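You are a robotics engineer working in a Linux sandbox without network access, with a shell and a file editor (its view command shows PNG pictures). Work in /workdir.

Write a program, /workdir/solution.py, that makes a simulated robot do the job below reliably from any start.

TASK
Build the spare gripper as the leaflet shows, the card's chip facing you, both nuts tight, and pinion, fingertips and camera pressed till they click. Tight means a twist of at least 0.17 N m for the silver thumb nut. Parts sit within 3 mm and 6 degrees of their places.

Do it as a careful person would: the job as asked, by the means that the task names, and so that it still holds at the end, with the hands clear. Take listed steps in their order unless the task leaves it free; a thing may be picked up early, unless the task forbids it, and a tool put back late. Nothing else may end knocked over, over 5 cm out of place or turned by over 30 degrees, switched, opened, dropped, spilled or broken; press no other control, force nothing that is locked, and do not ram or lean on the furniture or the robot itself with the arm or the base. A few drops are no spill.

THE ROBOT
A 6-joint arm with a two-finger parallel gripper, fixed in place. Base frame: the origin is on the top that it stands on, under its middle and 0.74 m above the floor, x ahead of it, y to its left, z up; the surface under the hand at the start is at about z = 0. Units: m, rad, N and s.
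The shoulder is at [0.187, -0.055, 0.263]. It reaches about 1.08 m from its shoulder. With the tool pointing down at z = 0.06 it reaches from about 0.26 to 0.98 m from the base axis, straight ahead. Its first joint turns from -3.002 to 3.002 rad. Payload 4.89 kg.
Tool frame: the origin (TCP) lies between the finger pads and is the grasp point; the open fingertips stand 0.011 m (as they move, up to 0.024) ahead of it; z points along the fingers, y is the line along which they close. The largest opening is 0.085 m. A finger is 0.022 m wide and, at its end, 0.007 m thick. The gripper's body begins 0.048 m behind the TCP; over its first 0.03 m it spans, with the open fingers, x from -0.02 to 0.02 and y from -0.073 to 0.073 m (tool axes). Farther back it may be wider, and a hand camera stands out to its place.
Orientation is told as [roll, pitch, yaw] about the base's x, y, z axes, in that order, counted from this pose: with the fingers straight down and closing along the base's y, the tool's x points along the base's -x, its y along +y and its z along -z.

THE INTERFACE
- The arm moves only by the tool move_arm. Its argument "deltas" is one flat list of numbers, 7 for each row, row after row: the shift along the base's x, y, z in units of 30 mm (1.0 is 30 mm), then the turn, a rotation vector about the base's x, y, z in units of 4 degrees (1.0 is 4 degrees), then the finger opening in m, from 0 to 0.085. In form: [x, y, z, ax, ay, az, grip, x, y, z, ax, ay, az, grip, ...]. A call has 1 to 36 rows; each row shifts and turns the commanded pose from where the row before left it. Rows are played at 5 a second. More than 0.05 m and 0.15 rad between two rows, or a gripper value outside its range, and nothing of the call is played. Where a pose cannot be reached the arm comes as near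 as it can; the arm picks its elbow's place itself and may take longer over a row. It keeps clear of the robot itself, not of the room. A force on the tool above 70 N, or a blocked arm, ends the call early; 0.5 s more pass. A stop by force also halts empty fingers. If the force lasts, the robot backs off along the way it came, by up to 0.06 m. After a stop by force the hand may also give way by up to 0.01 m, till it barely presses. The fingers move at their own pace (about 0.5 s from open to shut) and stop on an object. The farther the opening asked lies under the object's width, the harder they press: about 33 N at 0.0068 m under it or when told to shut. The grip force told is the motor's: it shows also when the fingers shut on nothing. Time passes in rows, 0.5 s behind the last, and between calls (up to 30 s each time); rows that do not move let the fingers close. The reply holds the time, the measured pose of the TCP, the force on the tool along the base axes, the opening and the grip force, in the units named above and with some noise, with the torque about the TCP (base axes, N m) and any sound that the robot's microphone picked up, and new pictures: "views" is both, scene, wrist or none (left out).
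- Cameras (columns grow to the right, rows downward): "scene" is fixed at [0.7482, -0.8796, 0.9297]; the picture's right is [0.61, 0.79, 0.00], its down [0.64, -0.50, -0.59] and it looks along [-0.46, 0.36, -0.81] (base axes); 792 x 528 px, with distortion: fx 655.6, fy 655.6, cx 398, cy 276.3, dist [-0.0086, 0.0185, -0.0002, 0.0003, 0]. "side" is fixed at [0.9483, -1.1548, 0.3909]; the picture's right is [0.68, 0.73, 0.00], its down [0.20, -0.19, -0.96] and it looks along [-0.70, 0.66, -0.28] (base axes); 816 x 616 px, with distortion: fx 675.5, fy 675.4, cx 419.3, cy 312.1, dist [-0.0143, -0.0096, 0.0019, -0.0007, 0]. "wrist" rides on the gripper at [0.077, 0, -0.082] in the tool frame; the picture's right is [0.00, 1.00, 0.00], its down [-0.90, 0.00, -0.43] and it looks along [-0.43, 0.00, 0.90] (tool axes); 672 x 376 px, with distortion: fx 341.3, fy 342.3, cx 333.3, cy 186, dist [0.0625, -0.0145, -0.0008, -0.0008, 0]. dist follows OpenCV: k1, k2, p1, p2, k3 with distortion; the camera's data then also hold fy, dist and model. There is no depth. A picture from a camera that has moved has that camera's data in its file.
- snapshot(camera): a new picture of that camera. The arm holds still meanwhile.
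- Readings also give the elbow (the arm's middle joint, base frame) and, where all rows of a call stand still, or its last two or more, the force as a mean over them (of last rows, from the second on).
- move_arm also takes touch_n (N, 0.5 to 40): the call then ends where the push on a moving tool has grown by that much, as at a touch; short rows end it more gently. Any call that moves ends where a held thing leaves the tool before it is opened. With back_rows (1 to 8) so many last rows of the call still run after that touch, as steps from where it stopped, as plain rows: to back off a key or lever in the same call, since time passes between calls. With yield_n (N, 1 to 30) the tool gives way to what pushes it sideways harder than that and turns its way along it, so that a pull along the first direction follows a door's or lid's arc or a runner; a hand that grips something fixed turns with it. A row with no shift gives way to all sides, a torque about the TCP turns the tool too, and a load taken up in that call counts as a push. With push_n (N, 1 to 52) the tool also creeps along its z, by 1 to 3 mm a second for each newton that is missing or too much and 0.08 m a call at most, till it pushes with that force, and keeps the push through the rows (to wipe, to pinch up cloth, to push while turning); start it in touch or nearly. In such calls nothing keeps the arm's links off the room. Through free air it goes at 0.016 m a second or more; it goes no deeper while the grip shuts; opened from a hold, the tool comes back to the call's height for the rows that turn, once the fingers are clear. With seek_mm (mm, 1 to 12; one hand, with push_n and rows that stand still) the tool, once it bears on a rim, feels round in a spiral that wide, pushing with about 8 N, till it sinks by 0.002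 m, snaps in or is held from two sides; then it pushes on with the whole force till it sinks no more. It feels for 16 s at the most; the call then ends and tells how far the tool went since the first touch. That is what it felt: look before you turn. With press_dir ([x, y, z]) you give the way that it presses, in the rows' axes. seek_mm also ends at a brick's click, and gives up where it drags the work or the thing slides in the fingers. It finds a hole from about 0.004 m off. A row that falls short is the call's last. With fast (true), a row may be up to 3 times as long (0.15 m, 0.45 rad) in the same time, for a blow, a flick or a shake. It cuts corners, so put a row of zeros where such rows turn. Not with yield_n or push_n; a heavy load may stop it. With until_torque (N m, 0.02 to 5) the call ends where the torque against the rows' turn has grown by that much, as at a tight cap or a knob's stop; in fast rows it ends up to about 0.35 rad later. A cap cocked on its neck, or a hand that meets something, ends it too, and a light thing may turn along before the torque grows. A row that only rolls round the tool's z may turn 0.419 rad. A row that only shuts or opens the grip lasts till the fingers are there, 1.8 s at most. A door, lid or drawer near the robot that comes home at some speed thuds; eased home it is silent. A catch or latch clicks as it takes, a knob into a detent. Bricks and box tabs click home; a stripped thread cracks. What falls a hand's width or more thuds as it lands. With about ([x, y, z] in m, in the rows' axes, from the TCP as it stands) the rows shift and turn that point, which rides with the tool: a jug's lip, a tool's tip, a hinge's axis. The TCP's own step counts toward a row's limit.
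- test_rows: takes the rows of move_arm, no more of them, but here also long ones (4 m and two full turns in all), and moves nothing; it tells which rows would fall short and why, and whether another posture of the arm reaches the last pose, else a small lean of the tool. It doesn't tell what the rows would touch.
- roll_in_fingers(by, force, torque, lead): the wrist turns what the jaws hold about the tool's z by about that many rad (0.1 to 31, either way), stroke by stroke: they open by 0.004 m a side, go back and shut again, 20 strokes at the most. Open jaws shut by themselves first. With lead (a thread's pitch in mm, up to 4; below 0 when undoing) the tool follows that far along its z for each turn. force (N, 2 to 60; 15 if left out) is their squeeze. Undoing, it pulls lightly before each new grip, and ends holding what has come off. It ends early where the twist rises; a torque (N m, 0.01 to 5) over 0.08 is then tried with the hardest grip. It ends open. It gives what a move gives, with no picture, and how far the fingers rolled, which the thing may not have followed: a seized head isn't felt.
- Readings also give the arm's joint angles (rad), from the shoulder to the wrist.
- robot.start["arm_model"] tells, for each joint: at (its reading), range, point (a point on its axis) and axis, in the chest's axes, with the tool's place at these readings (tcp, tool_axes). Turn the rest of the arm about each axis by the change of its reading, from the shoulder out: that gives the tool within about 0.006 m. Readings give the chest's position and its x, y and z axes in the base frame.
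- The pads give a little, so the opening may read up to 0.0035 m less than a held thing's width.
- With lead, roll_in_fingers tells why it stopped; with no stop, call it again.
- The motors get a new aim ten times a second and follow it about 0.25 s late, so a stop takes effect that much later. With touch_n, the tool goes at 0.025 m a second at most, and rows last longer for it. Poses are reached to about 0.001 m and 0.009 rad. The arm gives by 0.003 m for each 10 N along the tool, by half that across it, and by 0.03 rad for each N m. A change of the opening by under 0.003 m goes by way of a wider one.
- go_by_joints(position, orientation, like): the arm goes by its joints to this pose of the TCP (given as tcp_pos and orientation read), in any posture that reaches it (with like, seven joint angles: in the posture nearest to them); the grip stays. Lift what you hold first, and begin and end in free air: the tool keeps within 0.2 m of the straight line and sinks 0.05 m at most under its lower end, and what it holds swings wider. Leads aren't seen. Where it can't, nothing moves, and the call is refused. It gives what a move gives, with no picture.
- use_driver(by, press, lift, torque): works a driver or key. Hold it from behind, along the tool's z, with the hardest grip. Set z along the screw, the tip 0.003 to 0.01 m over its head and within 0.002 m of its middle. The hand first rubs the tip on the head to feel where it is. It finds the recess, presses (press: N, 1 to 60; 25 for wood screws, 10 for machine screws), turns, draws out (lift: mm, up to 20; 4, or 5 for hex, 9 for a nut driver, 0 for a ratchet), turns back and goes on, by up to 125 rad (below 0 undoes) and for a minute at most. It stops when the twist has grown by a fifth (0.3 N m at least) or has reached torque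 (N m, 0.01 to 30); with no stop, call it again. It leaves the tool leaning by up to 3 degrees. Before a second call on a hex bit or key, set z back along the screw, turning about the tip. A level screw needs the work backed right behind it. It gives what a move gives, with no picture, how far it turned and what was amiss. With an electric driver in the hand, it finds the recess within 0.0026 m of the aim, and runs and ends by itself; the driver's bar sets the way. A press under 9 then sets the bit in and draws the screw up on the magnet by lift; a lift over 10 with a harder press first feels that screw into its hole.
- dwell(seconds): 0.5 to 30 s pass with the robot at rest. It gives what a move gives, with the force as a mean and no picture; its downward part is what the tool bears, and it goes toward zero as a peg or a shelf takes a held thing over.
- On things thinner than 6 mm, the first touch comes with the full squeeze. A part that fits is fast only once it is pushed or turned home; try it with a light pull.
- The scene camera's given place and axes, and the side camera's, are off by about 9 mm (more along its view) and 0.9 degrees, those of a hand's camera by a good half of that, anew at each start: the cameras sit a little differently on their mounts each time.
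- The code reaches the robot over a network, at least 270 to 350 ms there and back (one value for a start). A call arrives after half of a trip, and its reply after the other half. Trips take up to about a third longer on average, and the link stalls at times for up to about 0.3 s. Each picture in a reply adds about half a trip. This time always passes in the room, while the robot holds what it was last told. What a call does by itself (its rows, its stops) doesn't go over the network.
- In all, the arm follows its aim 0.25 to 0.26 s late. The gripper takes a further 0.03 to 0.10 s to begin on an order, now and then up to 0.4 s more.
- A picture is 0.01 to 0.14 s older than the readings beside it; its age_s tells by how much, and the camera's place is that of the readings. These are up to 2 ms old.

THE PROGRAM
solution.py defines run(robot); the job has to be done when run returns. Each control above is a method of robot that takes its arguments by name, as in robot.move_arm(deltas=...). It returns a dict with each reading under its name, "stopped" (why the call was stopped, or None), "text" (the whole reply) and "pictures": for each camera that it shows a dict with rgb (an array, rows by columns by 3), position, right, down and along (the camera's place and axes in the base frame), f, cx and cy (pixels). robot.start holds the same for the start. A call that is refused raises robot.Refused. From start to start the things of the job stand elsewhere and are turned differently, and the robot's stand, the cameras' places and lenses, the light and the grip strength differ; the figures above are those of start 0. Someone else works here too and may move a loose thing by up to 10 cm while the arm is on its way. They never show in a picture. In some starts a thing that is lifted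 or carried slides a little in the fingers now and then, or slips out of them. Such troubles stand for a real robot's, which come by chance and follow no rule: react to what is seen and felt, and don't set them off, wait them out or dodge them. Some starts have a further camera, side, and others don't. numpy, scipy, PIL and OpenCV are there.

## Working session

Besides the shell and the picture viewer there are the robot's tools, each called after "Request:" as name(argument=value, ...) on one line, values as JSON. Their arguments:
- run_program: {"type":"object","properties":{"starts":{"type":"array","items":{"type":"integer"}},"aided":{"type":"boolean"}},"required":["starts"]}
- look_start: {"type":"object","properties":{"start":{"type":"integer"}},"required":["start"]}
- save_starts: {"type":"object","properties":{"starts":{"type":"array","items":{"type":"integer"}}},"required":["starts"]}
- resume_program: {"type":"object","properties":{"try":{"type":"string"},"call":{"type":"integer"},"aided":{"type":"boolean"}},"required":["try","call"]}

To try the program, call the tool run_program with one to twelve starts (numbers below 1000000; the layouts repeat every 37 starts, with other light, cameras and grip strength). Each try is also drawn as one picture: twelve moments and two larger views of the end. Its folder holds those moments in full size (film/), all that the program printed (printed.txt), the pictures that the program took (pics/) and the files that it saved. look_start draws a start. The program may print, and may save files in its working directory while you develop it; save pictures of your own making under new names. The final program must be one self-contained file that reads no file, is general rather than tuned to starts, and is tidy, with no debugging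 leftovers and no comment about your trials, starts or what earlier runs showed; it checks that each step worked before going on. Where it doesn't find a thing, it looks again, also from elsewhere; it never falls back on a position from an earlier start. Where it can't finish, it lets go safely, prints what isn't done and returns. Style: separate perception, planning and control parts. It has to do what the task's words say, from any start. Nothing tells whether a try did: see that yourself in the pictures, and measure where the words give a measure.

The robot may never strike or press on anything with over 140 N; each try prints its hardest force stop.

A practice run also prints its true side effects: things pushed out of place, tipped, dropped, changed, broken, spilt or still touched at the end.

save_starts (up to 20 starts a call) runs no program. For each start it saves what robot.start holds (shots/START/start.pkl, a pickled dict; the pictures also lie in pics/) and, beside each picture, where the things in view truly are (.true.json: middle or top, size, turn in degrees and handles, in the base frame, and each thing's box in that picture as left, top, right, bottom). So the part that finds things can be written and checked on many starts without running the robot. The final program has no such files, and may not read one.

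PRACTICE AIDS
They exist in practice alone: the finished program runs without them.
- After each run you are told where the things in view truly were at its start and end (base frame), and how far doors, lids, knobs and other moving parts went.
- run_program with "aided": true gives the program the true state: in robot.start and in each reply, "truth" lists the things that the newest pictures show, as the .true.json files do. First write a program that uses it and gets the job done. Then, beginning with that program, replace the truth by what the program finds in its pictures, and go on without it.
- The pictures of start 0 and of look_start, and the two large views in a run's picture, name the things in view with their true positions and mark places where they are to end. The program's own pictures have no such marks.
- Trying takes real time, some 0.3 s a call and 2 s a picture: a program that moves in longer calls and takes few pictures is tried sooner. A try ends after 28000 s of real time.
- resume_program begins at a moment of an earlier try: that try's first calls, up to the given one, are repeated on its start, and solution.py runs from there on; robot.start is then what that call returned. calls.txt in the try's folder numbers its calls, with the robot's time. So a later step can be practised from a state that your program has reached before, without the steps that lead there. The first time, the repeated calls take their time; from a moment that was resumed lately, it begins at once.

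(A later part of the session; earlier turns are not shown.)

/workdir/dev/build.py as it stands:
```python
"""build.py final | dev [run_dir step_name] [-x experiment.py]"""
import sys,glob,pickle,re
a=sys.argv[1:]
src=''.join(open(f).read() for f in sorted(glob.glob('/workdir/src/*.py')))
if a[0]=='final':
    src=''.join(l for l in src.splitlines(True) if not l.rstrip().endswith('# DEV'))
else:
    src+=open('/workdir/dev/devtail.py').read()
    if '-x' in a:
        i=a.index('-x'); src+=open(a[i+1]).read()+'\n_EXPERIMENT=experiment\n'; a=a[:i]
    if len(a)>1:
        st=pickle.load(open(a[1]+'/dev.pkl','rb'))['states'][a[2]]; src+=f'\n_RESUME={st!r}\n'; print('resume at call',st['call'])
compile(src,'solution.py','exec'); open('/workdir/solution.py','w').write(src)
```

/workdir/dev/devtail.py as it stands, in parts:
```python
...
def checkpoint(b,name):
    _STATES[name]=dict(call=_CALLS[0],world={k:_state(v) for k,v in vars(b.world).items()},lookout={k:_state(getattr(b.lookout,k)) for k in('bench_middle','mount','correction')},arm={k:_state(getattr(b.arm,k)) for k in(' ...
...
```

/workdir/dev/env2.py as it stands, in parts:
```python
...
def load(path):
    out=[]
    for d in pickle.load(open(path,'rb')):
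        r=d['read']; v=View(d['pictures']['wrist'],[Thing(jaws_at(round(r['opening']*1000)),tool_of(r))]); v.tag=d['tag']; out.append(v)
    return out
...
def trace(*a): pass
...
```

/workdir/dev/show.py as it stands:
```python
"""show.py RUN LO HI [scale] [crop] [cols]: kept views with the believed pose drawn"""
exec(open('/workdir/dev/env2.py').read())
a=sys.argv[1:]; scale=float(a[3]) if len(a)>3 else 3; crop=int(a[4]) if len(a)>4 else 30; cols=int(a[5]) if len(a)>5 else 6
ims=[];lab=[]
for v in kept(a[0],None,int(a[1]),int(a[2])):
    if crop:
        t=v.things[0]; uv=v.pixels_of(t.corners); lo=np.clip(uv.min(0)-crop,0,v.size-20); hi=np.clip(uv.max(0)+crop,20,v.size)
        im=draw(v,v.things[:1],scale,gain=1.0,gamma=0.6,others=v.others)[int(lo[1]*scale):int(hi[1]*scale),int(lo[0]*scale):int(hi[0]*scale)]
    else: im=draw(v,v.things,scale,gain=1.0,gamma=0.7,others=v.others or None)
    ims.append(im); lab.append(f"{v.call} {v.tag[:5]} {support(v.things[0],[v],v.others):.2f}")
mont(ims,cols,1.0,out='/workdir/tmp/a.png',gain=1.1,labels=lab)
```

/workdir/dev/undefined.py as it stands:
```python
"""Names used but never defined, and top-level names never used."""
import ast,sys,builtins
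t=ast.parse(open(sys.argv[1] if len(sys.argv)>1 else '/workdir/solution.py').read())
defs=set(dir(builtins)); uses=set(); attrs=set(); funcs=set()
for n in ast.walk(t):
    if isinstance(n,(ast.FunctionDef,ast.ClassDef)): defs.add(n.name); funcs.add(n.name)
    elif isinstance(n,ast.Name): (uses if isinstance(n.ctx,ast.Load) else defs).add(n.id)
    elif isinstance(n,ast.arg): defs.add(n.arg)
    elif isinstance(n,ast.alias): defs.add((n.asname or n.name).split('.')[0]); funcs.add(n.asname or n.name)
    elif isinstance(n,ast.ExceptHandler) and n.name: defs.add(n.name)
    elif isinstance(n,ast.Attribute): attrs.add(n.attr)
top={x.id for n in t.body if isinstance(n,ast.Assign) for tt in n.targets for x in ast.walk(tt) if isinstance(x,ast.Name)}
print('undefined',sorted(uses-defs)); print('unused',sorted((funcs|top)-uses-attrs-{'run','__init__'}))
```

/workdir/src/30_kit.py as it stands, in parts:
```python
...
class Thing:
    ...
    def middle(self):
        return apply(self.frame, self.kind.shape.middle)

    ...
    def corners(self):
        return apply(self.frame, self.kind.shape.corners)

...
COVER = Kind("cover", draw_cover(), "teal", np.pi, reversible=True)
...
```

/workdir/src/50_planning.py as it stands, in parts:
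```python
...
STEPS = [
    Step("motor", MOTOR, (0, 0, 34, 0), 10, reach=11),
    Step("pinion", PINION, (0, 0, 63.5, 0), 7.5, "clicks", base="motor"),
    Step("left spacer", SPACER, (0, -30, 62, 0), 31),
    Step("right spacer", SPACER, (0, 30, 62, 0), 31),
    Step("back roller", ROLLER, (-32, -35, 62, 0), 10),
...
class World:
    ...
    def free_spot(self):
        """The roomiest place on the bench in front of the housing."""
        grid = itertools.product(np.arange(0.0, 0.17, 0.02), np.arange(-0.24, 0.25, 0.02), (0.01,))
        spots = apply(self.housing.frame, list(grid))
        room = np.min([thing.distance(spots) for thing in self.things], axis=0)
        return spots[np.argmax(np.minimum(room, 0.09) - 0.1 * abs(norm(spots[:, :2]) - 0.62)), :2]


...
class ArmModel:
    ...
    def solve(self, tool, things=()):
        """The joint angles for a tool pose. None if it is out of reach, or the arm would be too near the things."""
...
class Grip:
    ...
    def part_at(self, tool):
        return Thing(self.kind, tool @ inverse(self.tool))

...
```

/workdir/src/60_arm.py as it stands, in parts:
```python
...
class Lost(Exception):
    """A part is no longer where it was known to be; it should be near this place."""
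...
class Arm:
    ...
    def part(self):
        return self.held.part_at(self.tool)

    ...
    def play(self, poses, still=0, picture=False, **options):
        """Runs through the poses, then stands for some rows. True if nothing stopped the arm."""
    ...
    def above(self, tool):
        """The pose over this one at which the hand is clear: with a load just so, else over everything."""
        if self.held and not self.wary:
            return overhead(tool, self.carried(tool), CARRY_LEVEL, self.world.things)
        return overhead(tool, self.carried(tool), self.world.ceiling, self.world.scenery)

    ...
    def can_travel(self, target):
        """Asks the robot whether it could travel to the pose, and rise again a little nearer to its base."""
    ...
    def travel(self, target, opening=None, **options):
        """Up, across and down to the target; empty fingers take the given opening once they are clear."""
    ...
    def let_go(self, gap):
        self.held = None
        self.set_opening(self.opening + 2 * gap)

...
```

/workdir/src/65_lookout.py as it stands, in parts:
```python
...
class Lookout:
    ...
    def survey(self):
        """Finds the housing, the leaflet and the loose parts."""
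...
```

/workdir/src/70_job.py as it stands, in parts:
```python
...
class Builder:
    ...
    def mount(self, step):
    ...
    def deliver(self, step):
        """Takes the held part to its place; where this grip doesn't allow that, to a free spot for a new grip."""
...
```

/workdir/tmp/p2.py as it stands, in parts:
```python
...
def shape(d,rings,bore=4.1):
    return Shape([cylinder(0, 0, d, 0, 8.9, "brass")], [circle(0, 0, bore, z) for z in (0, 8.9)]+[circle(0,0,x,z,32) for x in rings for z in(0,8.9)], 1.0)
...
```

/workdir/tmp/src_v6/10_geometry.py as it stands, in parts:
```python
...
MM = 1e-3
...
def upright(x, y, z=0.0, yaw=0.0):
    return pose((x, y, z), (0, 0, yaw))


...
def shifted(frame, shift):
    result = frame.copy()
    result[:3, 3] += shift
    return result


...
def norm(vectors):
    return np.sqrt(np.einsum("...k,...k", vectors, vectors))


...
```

```bash
cd /workdir; grep -vE "^ +[0-9]+ (housing|survey)" runs/029_start40/trace.txt | cut -c1-220
```

```text
  32   DRAG thumb nut [432.1 -411.9 8.4] [-0.00 -40.0 0.00] -0.00 0.00
  35   dragged [0.30 -40.5 -0.22] [-0.09 1.5 5.0]
  38   RESULT thumb nut [[[1.1 -37.5 0.00] [-0.00 -0.00 1.0]]]
  39   DRAG cover [344.7 -738.0 3.8] [20.0 34.6 0.00] -0.00 0.00
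  42   dragged [20.1 33.3 -0.22] [-0.38 -1.1 5.0]
  45   RESULT cover [[[21.0 33.6 0.00] [0.00 0.00 1.0]]]
  46   DRAG roller [225.7 -932.7 4.2] [34.6 20.0 0.00] -150.00 20.00
  50   dragged [34.9 19.5 -6.2] [-2.6 -0.44 5.3]
  53   RESULT roller [[[3.6 0.31 -0.00] [-0.00 0.00 1.0]]]
  54   DRAG fingertip [301.7 -302.3 11.6] [20.0 -34.6 0.00] -0.00 0.00
  58   dragged [19.7 -34.3 -23.5] [0.15 0.14 0.73]
  61   RESULT fingertip [[[0.16 -0.14 0.00] [-0.00 -0.00 1.00]]]
  62   DRAG rack [39.6 -781.9 15.3] [0.00 40.0 0.00] 150.00 40.00
  66   dragged [-1.1 38.6 -0.02] [-0.14 -1.7 5.7]
  70   RESULT rack [[[0.61 37.7 0.00] [0.00 -0.00 1.00]]]
  71   DRAG pinion [417.9 -607.1 4.5] [0.00 40.0 0.00] -0.00 0.00
  74   dragged [-0.63 40.0 -0.22] [-0.53 -0.15 5.4]
  77   RESULT pinion [[[-0.06 38.7 -0.00] [-0.00 0.00 1.0]]]
  77 real time 229.68 cpu 111.00 rss 459
```

```bash
cd /workdir; python3 - <<'E'
import json
P={}
for g,s in enumerate((1,2,5,8,10,13)):
    t=[t for t in json.load(open(f'shots/{s}/pics/000_scene.true.json'))['things'] if 'cover' in t['name']][0]
    P[tuple(round(x,3) for x in t['centre'][:2])]=g%3
print(P)
open('dev/ex_drop3.py','w').write('_WHICH=%r\n'%P+'''_GROUPS=[['motor','pinion','left spacer','right spacer','back roller','cover','left nut'],['left rack','right rack','left finger','right finger','left fingertip','right fingertip','left end stop'],['motor','front roller','right end stop','bracket','camera','card']]
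_NEEDS={'pinion':'motor','camera':'bracket','left finger':'left rack','right finger':'right rack','left fingertip':'left finger','right fingertip':'right finger','cover':'right spacer','left nut':'cover','right nut':'cover'}
def experiment(b):
    arm,w=b.arm,b.world; b.lookout.survey(); checkpoint(b,'motor')
    cover=next(t for t in w.loose if t.kind is COVER); rng=np.random.default_rng(int(abs(cover.middle[0])*1e6))
    group=_GROUPS[_WHICH[min(_WHICH,key=lambda k:norm(np.array(k)-cover.middle[:2]))]]; dropped=set(); deliver=b.deliver
    def dropping(step):
        if step.name in dropped: return deliver(step)
        dropped.add(step.name)
        near=sorted(w.loose,key=lambda t:norm(t.middle-arm.part.middle)-t.kind.shape.radius)[:4]
        for _ in range(60):
            other=near[rng.integers(len(near))]
            spot=other.corners[rng.integers(len(other.corners))]+rng.normal(0,0.005,3)
            if spot[0]>0.45 or spot[0]<0.2: continue
            tool=upright(0,0,0,rng.uniform(-0.4,0.4))@arm.aim
            tool=shifted(tool,(spot-arm.held.part_at(tool).middle)*(1,1,0)); tool=arm.above(shifted(tool,(0,0,-tool[2,3])))
            if arm.model.solve(tool,w.things) is not None and arm.can_travel(tool): break
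        else: return deliver(step)
        arm.travel(tool); place=arm.part.middle; trace('DROP',step.name,place/MM,'on',other.kind.name)
        arm.let_go(8*MM); arm.play([],still=5); raise Lost(place+rng.normal(0,0.015,3))
    b.deliver=dropping
    for step in STEPS:
        if step.name not in group or (step.name in _NEEDS and _NEEDS[step.name] not in w.done): continue
        try: b.mount(step)
        except (Trouble,Hindered) as e:
            trace('FAILED',step.name,e); print('FAILED',step.name,e); b.missing=None
            try:
                if arm.held: arm.travel(arm.above(shifted(arm.aim,np.r_[w.free_spot(),0]-arm.aim[:3,3]))); arm.let_go(8*MM)
            except (Lost,Hindered): arm.held=None
    print(w.done)
''')
E
python3 dev/build.py dev -x dev/ex_drop3.py; python3 dev/undefined.py; cp -r src tmp/src_v7
```

```text
{(0.337, -0.741): 0, (0.326, -0.722): 1, (0.334, -0.663): 2, (0.334, -0.733): 0, (0.352, -0.661): 1, (0.338, -0.681): 2}
undefined []
unused ['_SHOW', '__getattr__', '_b64']
```

Request:
run_program(starts=[75,76,79,82,84,87])

```text
start 75: the program ran to its end; ended at 1606 s after 363 calls; force stops 0; side effects: none; picture: runs/030_start75/film.png
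truly, at the start (base frame, m): gear motor middle [0.391, -0.633, 0.019], turned 86.0 degrees; teal cover plate middle [0.337, -0.741, 0.004], turned 105.0 degrees; blue spacer middle [0.432, -0.815, 0.006], turned 85.0 degrees; steel roller middle [0.273, -0.873, 0.005], turned 120.0 degrees; red end stop middle [0.378, -0.152, 0.007], turned 86.0 degrees; toothed rack middle [0.252, -0.739, 0.016], turned 98.0 degrees; orange finger middle [0.275, -0.339, 0.037], turned 73.0 degrees; blue spacer middle [0.39, -0.825, 0.006], turned 58.0 degrees; steel roller middle [0.289, -0.928, 0.005], turned 79.0 degrees; red end stop middle [0.401, -0.093, 0.007], turned 123.0 degrees; toothed rack middle [0.177, -0.688, 0.016], turned 80.0 degrees; orange finger middle [0.288, -0.269, 0.037], turned 88.0 degrees; green circuit card middle [0.189, -0.312, 0.031], turned 119.0 degrees; camera bracket middle [0.152, -0.247, 0.045], turned 119.0 degrees; brass pinion middle [0.423, -0.746, 0.005], turned 121.0 degrees; rubber fingertip middle [0.357, -0.35, 0.012], turned 64.0 degrees
truly, at the end (base frame, m): gear motor middle [0.27, -0.49, 0.053], turned 108.0 degrees; teal cover plate middle [0.271, -0.49, 0.078], turned 90.0 degrees; blue spacer middle [0.27, -0.521, 0.068], turned 41.0 degrees; steel roller middle [0.238, -0.525, 0.067], turned 120.0 degrees; red end stop middle [0.378, -0.152, 0.007], turned 86.0 degrees; toothed rack middle [0.247, -0.738, 0.016], turned 94.0 degrees; orange finger middle [0.275, -0.339, 0.037], turned 73.0 degrees; blue spacer middle [0.27, -0.46, 0.068], turned 67.0 degrees; steel roller middle [0.289, -0.928, 0.005], turned 79.0 degrees; red end stop middle [0.401, -0.093, 0.007], turned 123.0 degrees; toothed rack middle [0.177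, -0.688, 0.016], turned 80.0 degrees; orange finger middle [0.288, -0.269, 0.037], turned 88.0 degrees; green circuit card middle [0.189, -0.312, 0.031], turned 119.0 degrees; camera bracket middle [0.152, -0.247, 0.045], turned 119.0 degrees; brass pinion middle [0.251, -0.575, 0.012], turned 89.0 degrees; rubber fingertip middle [0.357, -0.35, 0.012], turned 64.0 degrees
FAILED pinion the pinion can't be gripped where it lies
['motor', 'left spacer', 'right spacer', 'back roller', 'cover', 'left nut']

start 76: the program ran to its end; ended at 1434 s after 422 calls; force stops 0; side effects: none; picture: runs/030_start76/film.png
truly, at the start (base frame, m): gear motor middle [0.401, -0.623, 0.019], turned 84.0 degrees; teal cover plate middle [0.326, -0.722, 0.004], turned 71.0 degrees; blue spacer middle [0.473, -0.762, 0.006], turned 66.0 degrees; steel roller middle [0.275, -0.874, 0.005], turned 62.0 degrees; red end stop middle [0.396, -0.226, 0.007], turned 116.0 degrees; toothed rack middle [0.229, -0.774, 0.016], turned 92.0 degrees; orange finger middle [0.317, -0.373, 0.037], turned 99.0 degrees; blue spacer middle [0.42, -0.719, 0.006], turned 97.0 degrees; steel roller middle [0.426, -0.752, 0.005], turned 71.0 degrees; red end stop middle [0.464, -0.158, 0.007], turned 82.0 degrees; toothed rack middle [0.165, -0.752, 0.016], turned 88.0 degrees; orange finger middle [0.326, -0.21, 0.037], turned 92.0 degrees; green circuit card middle [0.194, -0.344, 0.031], turned 81.0 degrees; camera bracket middle [0.205, -0.27, 0.045], turned 81.0 degrees; brass pinion middle [0.345, -0.609, 0.005], turned 113.0 degrees; rubber fingertip middle [0.361, -0.334, 0.012], turned 90.0 degrees
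truly, at the end (base frame, m): gear motor middle [0.401, -0.623, 0.019], turned 84.0 degrees; teal cover plate middle [0.323, -0.722, 0.004], turned 69.0 degrees; blue spacer middle [0.473, -0.762, 0.006], turned 66.0 degrees; steel roller middle [0.275, -0.874, 0.005], turned 62.0 degrees; red end stop middle [0.396, -0.226, 0.007], turned 116.0 degrees; toothed rack middle [0.276, -0.499, 0.078], turned 90.0 degrees; orange finger middle [0.269, -0.425, 0.114], turned -91.0 degrees; blue spacer middle [0.42, -0.719, 0.006], turned 97.0 degrees; steel roller middle [0.426, -0.752, 0.005], turned 71.0 degrees; red end stop middle [0.27, -0.577, 0.069], turned 103.0 degrees; toothed rack middle [0.264, -0.477, 0.078], turned -90.0 degrees; orange finger middle [0.269, -0.552, 0.114], turned 90.0 degrees; green circuit card middle [0.194, -0.344, 0.031], turned 81.0 degrees; camera bracket middle [0.205, -0.27, 0.045], turned 81.0 degrees; brass pinion middle [0.345, -0.609, 0.005], turned 113.0 degrees; rubber fingertip middle [0.269, -0.432, 0.149], turned -90.0 degrees
['left end stop', 'left rack', 'right rack', 'left finger', 'right finger', 'left fingertip', 'right fingertip']

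start 79: the program ran to its end; ended at 2468 s after 681 calls; force stops 1, the hardest at 70 N; side effects: none; picture: runs/030_start79/film.png
truly, at the start (base frame, m): gear motor middle [0.462, -0.571, 0.019], turned 120.0 degrees; teal cover plate middle [0.334, -0.663, 0.004], turned 55.0 degrees; blue spacer middle [0.345, -0.866, 0.006], turned 70.0 degrees; steel roller middle [0.471, -0.71, 0.005], turned 58.0 degrees; red end stop middle [0.306, -0.264, 0.007], turned 105.0 degrees; toothed rack middle [0.241, -0.756, 0.016], turned 89.0 degrees; orange finger middle [0.369, -0.428, 0.037], turned 79.0 degrees; blue spacer middle [0.452, -0.764, 0.006], turned 59.0 degrees; steel roller middle [0.276, -0.879, 0.005], turned 91.0 degrees; red end stop middle [0.418, -0.115, 0.007], turned 92.0 degrees; toothed rack middle [0.177, -0.725, 0.016], turned 90.0 degrees; orange finger middle [0.236, -0.213, 0.037], turned 116.0 degrees; green circuit card middle [0.161, -0.282, 0.031], turned 87.0 degrees; camera bracket middle [0.168, -0.207, 0.045], turned 87.0 degrees; brass pinion middle [0.417, -0.702, 0.005], turned 113.0 degrees; rubber fingertip middle [0.258, -0.28, 0.012], turned 100.0 degrees
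truly, at the end (base frame, m): gear motor middle [0.27, -0.49, 0.053], turned -165.0 degrees; teal cover plate middle [0.331, -0.665, 0.004], turned 53.0 degrees; blue spacer middle [0.345, -0.866, 0.006], turned 70.0 degrees; steel roller middle [0.302, -0.455, 0.067], turned 89.0 degrees; red end stop middle [0.27, -0.403, 0.069], turned 150.0 degrees; toothed rack middle [0.241, -0.757, 0.016], turned 89.0 degrees; orange finger middle [0.369, -0.428, 0.037], turned 79.0 degrees; blue spacer middle [0.452, -0.764, 0.006], turned 59.0 degrees; steel roller middle [0.204, -0.783, 0.008], turned 59.0 degrees; red end stop middle [0.201, -0.281, 0.007], turned 79.0 degrees; toothed rack middle [0.176, -0.725, 0.016], turned 89.0 degrees; orange finger middle [0.24, -0.212, 0.037], turned 117.0 degrees; green circuit card middle [0.43, -0.55, 0.002], turned 30.0 degrees; camera bracket middle [0.326, -0.49, 0.07], turned -90.0 degrees; brass pinion middle [0.417, -0.702, 0.005], turned 113.0 degrees; rubber fingertip middle [0.258, -0.28, 0.012], turned 100.0 degrees
FAILED card the card would not go into its place
['motor', 'front roller', 'right end stop', 'bracket', 'camera']

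start 82: the program ran to its end; ended at 1603 s after 439 calls; force stops 0; side effects: none; picture: runs/030_start82/film.png
truly, at the start (base frame, m): gear motor middle [0.395, -0.614, 0.019], turned 110.0 degrees; teal cover plate middle [0.334, -0.733, 0.004], turned 84.0 degrees; blue spacer middle [0.448, -0.668, 0.006], turned 52.0 degrees; steel roller middle [0.29, -0.873, 0.005], turned 98.0 degrees; red end stop middle [0.345, -0.247, 0.007], turned 57.0 degrees; toothed rack middle [0.243, -0.734, 0.016], turned 95.0 degrees; orange finger middle [0.335, -0.379, 0.037], turned 83.0 degrees; blue spacer middle [0.385, -0.893, 0.006], turned 70.0 degrees; steel roller middle [0.313, -0.828, 0.005], turned 85.0 degrees; red end stop middle [0.313, -0.104, 0.007], turned 84.0 degrees; toothed rack middle [0.147, -0.757, 0.016], turned 99.0 degrees; orange finger middle [0.238, -0.378, 0.037], turned 54.0 degrees; green circuit card middle [0.178, -0.292, 0.031], turned 81.0 degrees; camera bracket middle [0.188, -0.218, 0.045], turned 81.0 degrees; brass pinion middle [0.304, -0.645, 0.005], turned 96.0 degrees; rubber fingertip middle [0.378, -0.338, 0.012], turned 81.0 degrees
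truly, at the end (base frame, m): gear motor middle [0.27, -0.49, 0.053], turned -81.0 degrees; teal cover plate middle [0.271, -0.489, 0.078], turned 90.0 degrees; blue spacer middle [0.27, -0.46, 0.068], turned 34.0 degrees; steel roller middle [0.279, -0.73, 0.005], turned 79.0 degrees; red end stop middle [0.351, -0.249, 0.007], turned 61.0 degrees; toothed rack middle [0.242, -0.734, 0.016], turned 95.0 degrees; orange finger middle [0.335, -0.379, 0.037], turned 83.0 degrees; blue spacer middle [0.27, -0.519, 0.068], turned 54.0 degrees; steel roller middle [0.238, -0.525, 0.067], turned 116.0 degrees; red end stop middle [0.313, -0.104, 0.007], turned 84.0 degrees; toothed rack middle [0.147, -0.757, 0.016], turned 99.0 degrees; orange finger middle [0.238, -0.378, 0.037], turned 54.0 degrees; green circuit card middle [0.178, -0.292, 0.031], turned 81.0 degrees; camera bracket middle [0.188, -0.218, 0.045], turned 81.0 degrees; brass pinion middle [0.27, -0.49, 0.068], turned -143.0 degrees; rubber fingertip middle [0.378, -0.338, 0.012], turned 81.0 degrees
['motor', 'pinion', 'left spacer', 'right spacer', 'back roller', 'cover', 'left nut']

start 84: the program ran to its end; ended at 2202 s after 555 calls; force stops 0; side effects: none; picture: runs/030_start84/film.png
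truly, at the start (base frame, m): gear motor middle [0.355, -0.536, 0.019], turned 84.0 degrees; teal cover plate middle [0.352, -0.661, 0.004], turned 106.0 degrees; blue spacer middle [0.355, -0.832, 0.006], turned 82.0 degrees; steel roller middle [0.33, -0.767, 0.005], turned 114.0 degrees; red end stop middle [0.282, -0.255, 0.007], turned 109.0 degrees; toothed rack middle [0.26, -0.652, 0.016], turned 79.0 degrees; orange finger middle [0.311, -0.372, 0.037], turned 77.0 degrees; blue spacer middle [0.346, -0.869, 0.006], turned 58.0 degrees; steel roller middle [0.217, -0.772, 0.005], turned 70.0 degrees; red end stop middle [0.431, -0.109, 0.007], turned 95.0 degrees; toothed rack middle [0.165, -0.623, 0.016], turned 108.0 degrees; orange finger middle [0.295, -0.306, 0.037], turned 118.0 degrees; green circuit card middle [0.171, -0.33, 0.031], turned 103.0 degrees; camera bracket middle [0.152, -0.257, 0.045], turned 103.0 degrees; brass pinion middle [0.438, -0.673, 0.005], turned 95.0 degrees; rubber fingertip middle [0.453, -0.449, 0.012], turned 84.0 degrees
truly, at the end (base frame, m): gear motor middle [0.355, -0.536, 0.019], turned 84.0 degrees; teal cover plate middle [0.352, -0.661, 0.004], turned 106.0 degrees; blue spacer middle [0.355, -0.832, 0.006], turned 82.0 degrees; steel roller middle [0.33, -0.764, 0.005], turned 114.0 degrees; red end stop middle [0.265, -0.411, 0.007], turned -160.0 degrees; toothed rack middle [0.264, -0.481, 0.078], turned -90.0 degrees; orange finger middle [0.271, -0.552, 0.114], turned 90.0 degrees; blue spacer middle [0.346, -0.869, 0.006], turned 58.0 degrees; steel roller middle [0.213, -0.77, 0.005], turned 71.0 degrees; red end stop middle [0.27, -0.577, 0.069], turned 35.0 degrees; toothed rack middle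 [0.276, -0.5, 0.078], turned 90.0 degrees; orange finger middle [0.307, -0.266, 0.01], turned -140.0 degrees; green circuit card middle [0.169, -0.33, 0.031], turned 103.0 degrees; camera bracket middle [0.152, -0.257, 0.045], turned 103.0 degrees; brass pinion middle [0.438, -0.673, 0.005], turned 95.0 degrees; rubber fingertip middle [0.336, -0.645, 0.016], turned -119.0 degrees
FAILED right finger the right finger would not go into its place
['left end stop', 'left rack', 'right rack', 'left finger', 'left fingertip']

start 87: the program ran to its end; ended at 1622 s after 456 calls; force stops 0; side effects: none; picture: runs/030_start87/film.png
truly, at the start (base frame, m): gear motor middle [0.473, -0.562, 0.019], turned 66.0 degrees; teal cover plate middle [0.338, -0.681, 0.004], turned 96.0 degrees; blue spacer middle [0.401, -0.681, 0.006], turned 105.0 degrees; steel roller middle [0.261, -0.791, 0.005], turned 117.0 degrees; red end stop middle [0.32, -0.254, 0.007], turned 60.0 degrees; toothed rack middle [0.266, -0.689, 0.016], turned 97.0 degrees; orange finger middle [0.321, -0.374, 0.037], turned 99.0 degrees; blue spacer middle [0.282, -0.885, 0.006], turned 59.0 degrees; steel roller middle [0.388, -0.762, 0.005], turned 96.0 degrees; red end stop middle [0.328, -0.188, 0.007], turned 84.0 degrees; toothed rack middle [0.165, -0.742, 0.016], turned 80.0 degrees; orange finger middle [0.278, -0.35, 0.037], turned 71.0 degrees; green circuit card middle [0.155, -0.394, 0.031], turned 70.0 degrees; camera bracket middle [0.179, -0.323, 0.045], turned 70.0 degrees; brass pinion middle [0.302, -0.791, 0.005], turned 76.0 degrees; rubber fingertip middle [0.331, -0.292, 0.012], turned 69.0 degrees
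truly, at the end (base frame, m): gear motor middle [0.27, -0.49, 0.053], turned -57.0 degrees; teal cover plate middle [0.339, -0.678, 0.004], turned 97.0 degrees; blue spacer middle [0.401, -0.681, 0.006], turned 105.0 degrees; steel roller middle [0.302, -0.455, 0.067], turned 138.0 degrees; red end stop middle [0.27, -0.403, 0.069], turned 60.0 degrees; toothed rack middle [0.258, -0.69, 0.016], turned 94.0 degrees; orange finger middle [0.354, -0.376, 0.019], turned 125.0 degrees; blue spacer middle [0.282, -0.885, 0.006], turned 59.0 degrees; steel roller middle [0.276, -0.752, 0.02], turned 84.0 degrees; red end stop middle [0.306, -0.29, 0.007], turned 66.0 degrees; toothed rack middle [0.165, -0.742, 0.016], turned 80.0 degrees; orange finger middle [0.321, -0.351, 0.01], turned 107.0 degrees; green circuit card middle [0.217, -0.49, 0.057], turned 90.0 degrees; camera bracket middle [0.326, -0.49, 0.07], turned -90.0 degrees; brass pinion middle [0.302, -0.791, 0.005], turned 76.0 degrees; rubber fingertip middle [0.331, -0.292, 0.012], turned 69.0 degrees
['motor', 'front roller', 'right end stop', 'bracket', 'card', 'camera']
```

```bash
cd /workdir; for r in runs/030_start7[56] runs/030_start87 runs/030_start82; do echo "== $r"; grep -E "DROP|examine|ASKEW|FAILED|DRAG|dragged|REVIEW|HINDER|BENCH|SLID|seek|real time|Error" $r/trace.txt | sed 's/\[\[\[/[/; s/-0.00/0/g; s/0\.00/0/g' | cut -c1-150; done
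```

```text
== runs/030_start75
  40 DROP motor [321.8 -795.3 53.3] on cover
  54   examine motor [326.1 -827.4 12.1] [-1.0 0 0] 0.68 [325.9 -827.4 12.1] [-1.0 0 0] 0.68]]
  63   put BENCH [-1.0 0 0] yaw -60 lean 0.11 0.50
  82   examine motor [429.7 -452.4 12.1] [-1.0 0 0] 0.68 [429.7 -452.5 12.1] [-1.0 0 0] 0.68]]
 114 DROP pinion [242.8 -666.8 39.4] on rack
 128   examine pinion [256.0 -578.7 12.4] [-1.00 0 0] 0.63 [250.9 -575.6 12.4] [-1.0 0 0] 0.63]]
 128 FAILED pinion the pinion can't be gripped where it lies
 138 DROP left spacer [261.7 -869.6 40.7] on roller
 153   examine spacer [216.4 -856.0 5.7] [0 0 1.0] 0.88 [216.2 -855.6 5.7] [0 0 1.0] 0.88]]
 185 DROP right spacer [376.2 -785.1 40.2] on cover
 193   examine spacer [422.4 -918.1 5.7] [0 0 1.0] 0.85 [422.2 -917.4 5.7] [0 0 1.0] 0.85]]
 225 DROP back roller [383.5 -780.0 39.5] on cover
 240   examine roller [403.7 -785.1 4.1] [0 0 1.0] 0.77 [403.8 -784.9 4.1] [0 0 1.0] 0.77]]
 271 DROP cover [274.8 -785.3 46.0] on rack
 282   ASKEW cover [274.2 -784.1 5.0]
 292   examine cover [294.6 -808.8 11.2] [0 0.28 0.96] 0 [294.5 -808.8 11.1] [0 0.28 0.96] 0.96]]
 320 DROP left nut [425.2 -337.0 43.6] on thumb nut
 335   examine thumb nut [429.0 -322.4 11.7] [-1.0 0 0] 0 [428.9 -323.9 12.6] [-1.00 0 -0.04] 0.60]]
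 363 real time 1651.36 cpu 549.26 rss 562
== runs/030_start76
  40 DROP left end stop [396.8 -230.7 41.8] on end stop
  51   ASKEW end stop [390.2 -230.6 5.0]
  59   examine end stop [397.0 -230.0 20.8] [-0.02 0.03 1.00] 0 [396.9 -230.0 20.6] [-0.02 0 1.00] 0.84]]
  93 DROP left rack [337.0 -591.3 50.1] on pinion
 104   examine rack [311.1 -591.1 15.3] [0 0 1.00] 0.78 [311.0 -590.9 15.3] [0 0 1.00] 0.78]]
 142 DROP right rack [363.6 -687.9 51.8] on cover
 158   examine rack [359.0 -686.0 6.8] [-0.21 -0.98 0] 0.57 [358.9 -692.2 15.3] [0 0 1.0] 0.57]]
 198 DROP left finger [284.3 -361.5 93.3] on fingertip
 210   examine finger [334.6 -400.2 8.2] [0.95 0 -0.31] 0.78 [334.7 -400.2 8.2] [0.95 0 -0.31] 0.78]]
 247 DROP right finger [351.0 -342.9 45.7] on fingertip
 262   examine finger [353.2 -394.1 12.5] [-0.98 0 0.21] 0.81 [353.0 -393.8 12.5] [-0.98 0 0.21] 0.81]]
 299 DROP left fingertip [276.2 -335.6 46.2] on fingertip
 314   examine fingertip [271.7 -302.4 7.9] [-1.00 0 0] 0.72 [271.7 -301.5 7.8] [-1.0 0 0] 0.72]]
 345 DROP right fingertip [240.4 -245.6 100.2] on holder
 360   examine fingertip [255.8 -244.5 11.0] [0 -1.0 0] 0.72 [255.8 -244.5 11.0] [0 -1.0 0] 0.72]]
 373   put BENCH [-1.0 0 0] yaw -90 lean 40.32 0.50
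 393   examine fingertip [430.1 -489.2 7.9] [-1.0 0 0] 0.74 [430.3 -489.0 7.9] [-1.0 0 0] 0.74]]
 415   seek 1.91 [0.35 0.07 8.0] True None
 422 real time 1307.67 cpu 355.63 rss 557
== runs/030_start87
  40 DROP motor [276.2 -738.9 60.4] on rack
  45   REVIEW roller [387.4 -762.5 4.1]
  55   examine roller [387.4 -762.5 4.1] [0 0 1.0] 0.56 [389.8 -763.6 4.1] [0 0 1.0] 0.56]]
  66   examine motor [376.1 -750.1 12.1] [-1.0 0 0] 0.66 [376.3 -750.2 12.1] [-1.0 0 0] 0.66]]
  75   put BENCH [-1.0 0 0] yaw -60 lean 0 0.50
  94   examine motor [429.5 -490.0 12.1] [-1.0 0 0] 0.71 [429.6 -489.9 12.1] [-1.0 0 0] 0.71]]
 126 DROP front roller [276.6 -752.7 46.9] on rack
 141   examine roller [272.7 -729.0 7.7] [-1.0 0 0] 0 [275.9 -751.9 19.3] [-0.04 -0.03 1.00] 0.79]]
 157   examine roller [213.2 -871.8 4.1] [0 0 1.0] 0.73 [212.7 -871.3 4.1] [0 0 1.0] 0.73]]
 188 DROP right end stop [316.9 -292.3 41.7] on fingertip
 202   examine end stop [305.3 -290.7 6.8] [-1.0 0 0] 0.86 [305.7 -290.1 6.8] [-1.0 0 0] 0.86]]
 233 DROP bracket [269.9 -335.5 121.1] on finger
 247   REVIEW finger [277.1 -349.6 36.3]
 253   examine finger [277.1 -349.6 36.3] [0 0 1.0] 0.82 [319.8 -354.9 9.8] [0 1.00 0] 0.82]]
 262   examine bracket [262.2 -302.3 12.2] [-1.00 0 0.07] 0.72 [262.4 -302.1 12.2] [-1.00 0 0.07] 0.72]]
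 277   put BENCH [0 1.00 0.08] yaw -90 lean 40.06 0.50
 307   examine bracket [429.5 -487.4 6.7] [0 -1.00 0.08] 0.73 [429.1 -487.5 6.7] [0 -1.00 0.08] 0.73]]
 341 DROP card [352.1 -348.8 76.5] on finger
 369   examine card [378.2 -413.4 1.5] [0 -1.0 0] 0.72 [377.6 -413.0 1.5] [0 1.0 0] 0.72]]
 409 DROP camera [311.4 -381.9 98.9] on finger
 414   REVIEW finger [320.8 -373.9 36.3]
 422   examine finger [320.8 -373.9 36.3] [0 0 1.0] 0 [351.0 -373.2 21.5] [-0.88 0 0.48] 0.78]]
 432   examine camera [350.9 -433.8 14.5] [0 0 1.00] 0.70 [350.6 -433.3 14.5] [0 0 1.0] 0.70]]
 456 real time 1355.39 cpu 378.46 rss 597
== runs/030_start82
  44 DROP motor [439.1 -671.4 53.2] on spacer
  59   examine motor [352.1 -656.7 12.1] [-1.0 0 0] 0.67 [351.9 -656.6 12.1] [-1.0 0 0] 0.67]]
  69   put BENCH [0 0 1.0] yaw -150 lean 50.12 0.43
  88   examine motor [432.7 -510.3 18.1] [0 0 1.0] 0.84 [431.7 -510.3 18.2] [0 0 1.0] 0.84]]
 108   examine motor [433.1 -510.7 18.1] [0 0 1.0] 0.84 [431.8 -510.7 18.2] [0 0 1.0] 0.84]]
 145 DROP pinion [368.7 -687.1 39.8] on cover
 160   examine pinion [386.2 -653.5 4.5] [0 0 1.0] 0.70 [385.8 -653.7 4.4] [0 0 1.0] 0.70]]
 193 DROP left spacer [312.4 -680.3 40.7] on cover
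 205   examine spacer [318.5 -612.0 6.7] [-1.0 0 0] 0.75 [318.5 -612.3 6.7] [-1.0 0 0] 0.75]]
 240 DROP right spacer [323.1 -378.4 92.0] on finger
 255   examine spacer [290.4 -259.4 5.7] [0 0 1.0] 0.85 [290.3 -259.7 5.7] [0 0 1.0] 0.85]]
 302   examine roller [280.2 -733.2 4.1] [0 0 1.0] 0.74 [280.4 -733.4 4.2] [0 0 1.0] 0.74]]
 336 DROP cover [267.1 -780.3 47.4] on rack
 351   examine cover [309.1 -800.9 3.8] [0 0 1.0] 0.90 [308.8 -800.9 3.9] [0 0 1.0] 0.90]]
 381 DROP left nut [340.7 -243.6 44.0] on end stop
 386   REVIEW end stop [344.9 -247.1 6.6]
 396   examine end stop [344.9 -247.1 6.6] [0 0 1.0] 0.79 [351.3 -249.6 6.6] [0 0 1.0] 0.79]]
 406   examine thumb nut [332.8 -243.6 8.4] [0 0 1.0] 0 [333.5 -244.1 11.2] [0.84 -0.17 0.51] 0.66]]
 439 real time 1263.01 cpu 291.33 rss 492
```

```bash
cd /workdir; for r in runs/030_start79 runs/030_start84; do echo "== $r"; grep -E "DROP|examine|ASKEW|FAILED|DRAG|dragged|REVIEW|HINDER|BENCH|SLID|seek|real time|Error|limit|turned round|LOST" $r/trace.txt | sed 's/\[\[\[/[/; s/-0.00/0/g; s/0\.00/0/g' | cut -c1-150; done
```

```text
== runs/030_start79
  41 DROP motor [383.7 -635.4 53.0] on cover
  43 LOST [396.4 -655.4 46.3]
  54   examine motor [393.9 -627.0 18.1] [0 0 1.0] 0 [391.2 -631.1 21.1] [-0.27 -0.24 0.93] 0.77]]
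  87 DROP front roller [224.8 -802.5 48.0] on rack
  89 LOST [224.3 -797.8 59.1]
 102   examine roller [203.3 -785.5 7.7] [-1.0 0 0] 0.65 [204.6 -783.3 7.7] [-1.0 0 0] 0.65]]
 135 DROP right end stop [242.3 -201.9 91.6] on finger
 137 LOST [243.5 -210.8 96.1]
 148   examine end stop [201.8 -281.1 6.8] [-1.0 0 0] 0.82 [201.5 -280.9 6.8] [-1.0 0 0] 0.82]]
 169   DRAG bracket [168.9 -206.3 44.1] [40.0 0 0] 120 20
 173   dragged [39.5 -0.03 -25.6] [-0.71 0.04 4.0]
 185   DRAG bracket [168.9 -206.6 44.1] [40.0 0 0] 0 20
 188   dragged [40.6 -0.22 -33.4] [0.16 -0.22 0.06]
 209 DROP bracket [225.8 -198.6 119.9] on finger
 211 LOST [245.5 -215.3 109.9]
 232   examine bracket [212.6 -132.5 6.7] [0 -1.00 0.08] 0.74 [212.4 -132.1 6.7] [0 -1.00 0.08] 0.74]]
 241   put BENCH [0 -1.00 0.08] yaw -60 lean 20.37 0.50
 248 LOST [430.6 -549.9 12.7]
 270   examine bracket [432.2 -549.5 6.7] [0 -1.00 0.08] 0.67 [432.2 -549.4 6.7] [0 -1.00 0.08] 0.67]]
 304 DROP card [248.0 -205.3 107.8] on finger
 306 LOST [268.3 -202.7 103.9]
 328   examine card [303.0 -200.7 1.5] [0 -1.0 0] 0.78 [303.0 -200.3 1.5] [0 1.0 0] 0.78]]
 337      > stopped in row 1: the force on the tool passed its limit at 70 N (the readings are from after the stop); the commanded pose is now the mea
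 337 HINDERED stopped in row 1: the force on the tool passed its limit at 70 N (the readings are from after the stop); the commanded pose is now the m
 343   put BENCH [0 1.0 0] yaw -60 lean 0.11 0.50
 350 LOST [430.6 -549.9 7.5]
 375   examine card [432.0 -549.4 1.5] [0 -1.00 0] 0.85 [431.3 -549.5 1.5] [0 1.0 0] 0.85]]
 384   put BENCH [0 1.0 0] yaw -60 lean 0.11 0.50
 390 LOST [430.6 -549.9 7.5]
 415   examine card [432.2 -549.6 1.5] [0 -1.00 0] 0.87 [431.4 -549.6 1.5] [0 1.00 0] 0.87]]
 425   put BENCH [0 1.0 0] yaw -60 lean 0.12 0.50
 431 LOST [430.6 -549.9 7.5]
 456   examine card [432.1 -550.1 1.5] [0 -1.00 0] 0.82 [431.4 -550.1 1.5] [0 1.0 0] 0.82]]
 466   put BENCH [0 1.0 0] yaw -60 lean 0 0.50
 472 LOST [430.6 -549.9 7.5]
 497   examine card [431.6 -548.6 1.5] [0 -1.00 0] 0.86 [430.8 -548.6 1.5] [0 1.0 0] 0.86]]
 507   put BENCH [0 1.0 0] yaw -60 lean 10.03 0.50
 513 LOST [430.6 -549.9 7.5]
 538   examine card [432.3 -549.3 1.5] [0 -1.00 0] 0.86 [431.3 -549.5 1.5] [0 1.0 0] 0.86]]
 550   put BENCH [0 1.0 0] yaw -60 lean 10.08 0.50
 556 LOST [430.6 -549.9 7.5]
 581   examine card [431.8 -550.0 1.5] [0 1.0 0] 0.89 [431.1 -550.1 1.5] [0 1.0 0] 0.89]]
 591   put BENCH [0 1.0 0] yaw -60 lean 9.80 0.50
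 597 LOST [430.6 -549.9 7.5]
 622   examine card [431.8 -550.3 1.5] [0 -1.0 0] 0.83 [431.0 -550.5 1.5] [0 1.00 0] 0.83]]
 622 FAILED card the card would not go into its place
 633 DROP camera [321.2 -175.6 48.9] on thumb nut
 635 LOST [313.9 -178.9 37.9]
 648   examine camera [338.2 -179.3 11.7] [0 -1.0 0] 0.64 [337.5 -179.2 11.7] [0 -1.0 0] 0.64]]
 668   seek 2.05 [-1.2 -1.4 7.4] True None
 681 real time 1738.90 cpu 457.66 rss 625
== runs/030_start84
  40 DROP left end stop [318.3 -393.3 90.0] on finger
  42 LOST [311.9 -398.6 85.8]
  57   examine end stop [287.8 -401.7 6.8] [-1.0 0 0] 0.84 [287.7 -401.7 6.8] [-1.0 0 0] 0.84]]
  88 DROP left rack [231.0 -765.7 50.1] on roller
  90 LOST [251.7 -771.8 62.5]
 101   examine rack [241.4 -772.2 17.2] [0 1.0 0] 0.71 [241.2 -771.9 17.2] [0 1.0 0] 0.71]]
 134 DROP right rack [342.6 -709.9 52.4] on cover
 136 LOST [365.5 -696.2 61.1]
 145   ASKEW rack [365.5 -696.2 5.0]
 153   examine rack [336.3 -707.5 23.9] [0.10 0.99 -0.01] 0 [336.2 -707.5 24.1] [0.10 0.99 0] 0.77]]
 187 DROP left finger [303.9 -374.0 121.2] on finger
 189 LOST [264.4 -362.0 140.3]
 191   REVIEW finger [311.8 -372.1 36.3]
 197   examine finger [311.8 -372.1 36.3] [0 0 1.00] 0.85 [326.6 -321.0 12.5] [-0.98 0 0.21] 0.85]]
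 197   REVIEW end stop [287.7 -401.7 6.8]
 203   examine end stop [287.7 -401.7 6.8] [-1.0 0 0] 0.74 [265.5 -411.4 6.8] [-1.0 0 0] 0.74]]
 210   examine finger [305.6 -392.0 9.7] [0 -1.0 0] 0.85 [305.1 -392.1 9.7] [0 -1.0 0] 0.85]]
 245 LOST [304.9 -391.9 11.2]
 258   examine finger [302.6 -372.6 9.7] [0 -1.0 0] 0.84 [302.1 -372.7 9.8] [0 -1.0 0] 0.84]]
 269 DROP right finger [266.5 -416.8 114.1] on end stop
 271 LOST [264.3 -441.7 126.2]
 291   examine finger [231.4 -306.6 9.7] [0 1.0 0] 0.84 [231.5 -306.6 9.8] [0 1.0 0] 0.84]]
 304   put BENCH [0 1.0 0] yaw -60 lean 0 0.50
 310 LOST [310.6 -270.0 15.8]
 323   examine finger [311.5 -268.7 9.7] [0 1.0 0] 0.83 [311.2 -268.5 9.8] [0 1.0 0] 0.83]]
 333   put BENCH [0 1.0 0] yaw -60 lean 0.11 0.50
 339 LOST [310.6 -270.0 15.8]
 352   examine finger [310.5 -269.5 9.7] [0 1.0 0] 0.83 [310.5 -269.4 9.7] [0 1.0 0] 0.83]]
 362   put BENCH [0 1.0 0] yaw -60 lean 10.31 0.50
 368 LOST [310.6 -270.0 15.8]
 381   examine finger [310.8 -269.1 9.7] [0 1.0 0] 0.86 [310.7 -269.0 9.8] [0 1.0 0] 0.86]]
 391   put BENCH [0 1.0 0] yaw -60 lean 10.08 0.50
 397 LOST [310.6 -270.0 15.8]
 410   examine finger [310.9 -269.2 9.7] [0 1.0 0] 0.83 [310.5 -269.0 9.8] [0 1.00 0] 0.83]]
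 420   put BENCH [0 1.0 0] yaw -60 lean 19.94 0.50
 426 LOST [310.6 -270.0 15.8]
 439   examine finger [310.5 -269.4 9.7] [0 1.0 0] 0.86 [310.3 -269.5 9.7] [0 1.00 0] 0.86]]
 449   put BENCH [0 1.0 0] yaw -60 lean 19.71 0.50
 455 LOST [310.6 -270.0 15.8]
 468   examine finger [310.6 -269.5 9.7] [0 1.0 0] 0.80 [310.3 -269.4 9.8] [0 1.0 0] 0.80]]
 477 FAILED right finger the right finger would not go into its place
 489 DROP left fingertip [354.9 -541.3 73.5] on motor
 491 LOST [350.7 -525.5 74.4]
 504   examine fingertip [203.4 -539.7 7.9] [-1.0 0 0] 0 []
 524   examine fingertip [212.5 -505.1 10.9] [0 -1.0 0] 0 []
 535   examine fingertip [287.2 -570.1 11.6] [0 0 -1.0] 0 [263.9 -579.9 20.4] [0 -0.99 0.11] 0.64]]
 555 real time 1812.97 cpu 604.21 rss 728
```

```bash
cd /workdir; awk '$1>=150 && $1<=210' runs/030_start79/trace.txt | cut -c1-200; echo ...; awk '$1>=328 && $1<=345' runs/030_start79/trace.txt | cut -c1-200; python3 dev/show.py 030_start79 331 340 2>/dev/null | cut -c1-200
```

```text
 150   sight [0.22 -0.16 0.00] 0.98
 151   sight [-0.52 0.27 0.00] 0.96
 153   sight [0.20 -0.10 0.00] 0.97
 154   closed 13.70 [0.21 0.11 0.10]
 156   put goal [-0.00 0.00 -1.0] yaw -74.98 lean 0.29 0.30
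 159   touch 10.07 [-0.70 0.60 -0.50] False
 161   push 0.08 [-0.50 1.4 7.1] False
 168   placed [0.50 0.29 0.29] 0.94 1 False
 169   DRAG bracket [168.9 -206.3 44.1] [40.0 0.00 0.00] 120.00 20.00
 173   dragged [39.5 -0.03 -25.6] [-0.71 0.04 4.0]
 182   in holder bracket 0.72
 185   DRAG bracket [168.9 -206.6 44.1] [40.0 0.00 0.00] -0.00 20.00
 188   dragged [40.6 -0.22 -33.4] [0.16 -0.22 0.06]
 198   in holder bracket 0.75
 199 bracket pick [163.9 -206.4 44.3] w 27.50 yaw -3.02 lean 20.45 0.62 0.27
 201   sight [0.92 0.18 -0.02] 0.84
 202   sight [0.13 -0.16 0.00] 0.92
 204   sight [-1.1 0.03 -0.07] 0.80
 205   closed 27.60 [0.00 -0.05 0.34]
 209 DROP bracket [225.8 -198.6 119.9] on finger
...
 328   examine card [303.0 -200.7 1.5] [0.00 -1.0 -0.00] 0.78 [[[303.0 -200.3 1.5] [0.00 1.0 0.00] 0.78]]
 329 card pick [303.0 -200.3 1.5] w 35.80 yaw 10.39 lean 0.00 -0.11 0.28
 332   sight [0.15 -0.01 -0.00] 0.86
 333   sight [-0.30 0.22 0.00] 0.75
 335   sight [0.44 -0.14 -0.00] 0.50
 336   closed 36.40 [0.07 0.27 4.5]
 337      > stopped in row 1: the force on the tool passed its limit at 70 N (the readings are from after the stop); the commanded pose is now the measured one
 337 HINDERED stopped in row 1: the force on the tool passed its limit at 70 N (the readings are from after the stop); the commanded pose is now the measured one [288.1 -203.2 23.2]
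 341   SUSPECT card False
 343   put BENCH [0.00 1.0 0.00] yaw -60.00 lean 0.11 0.50
```

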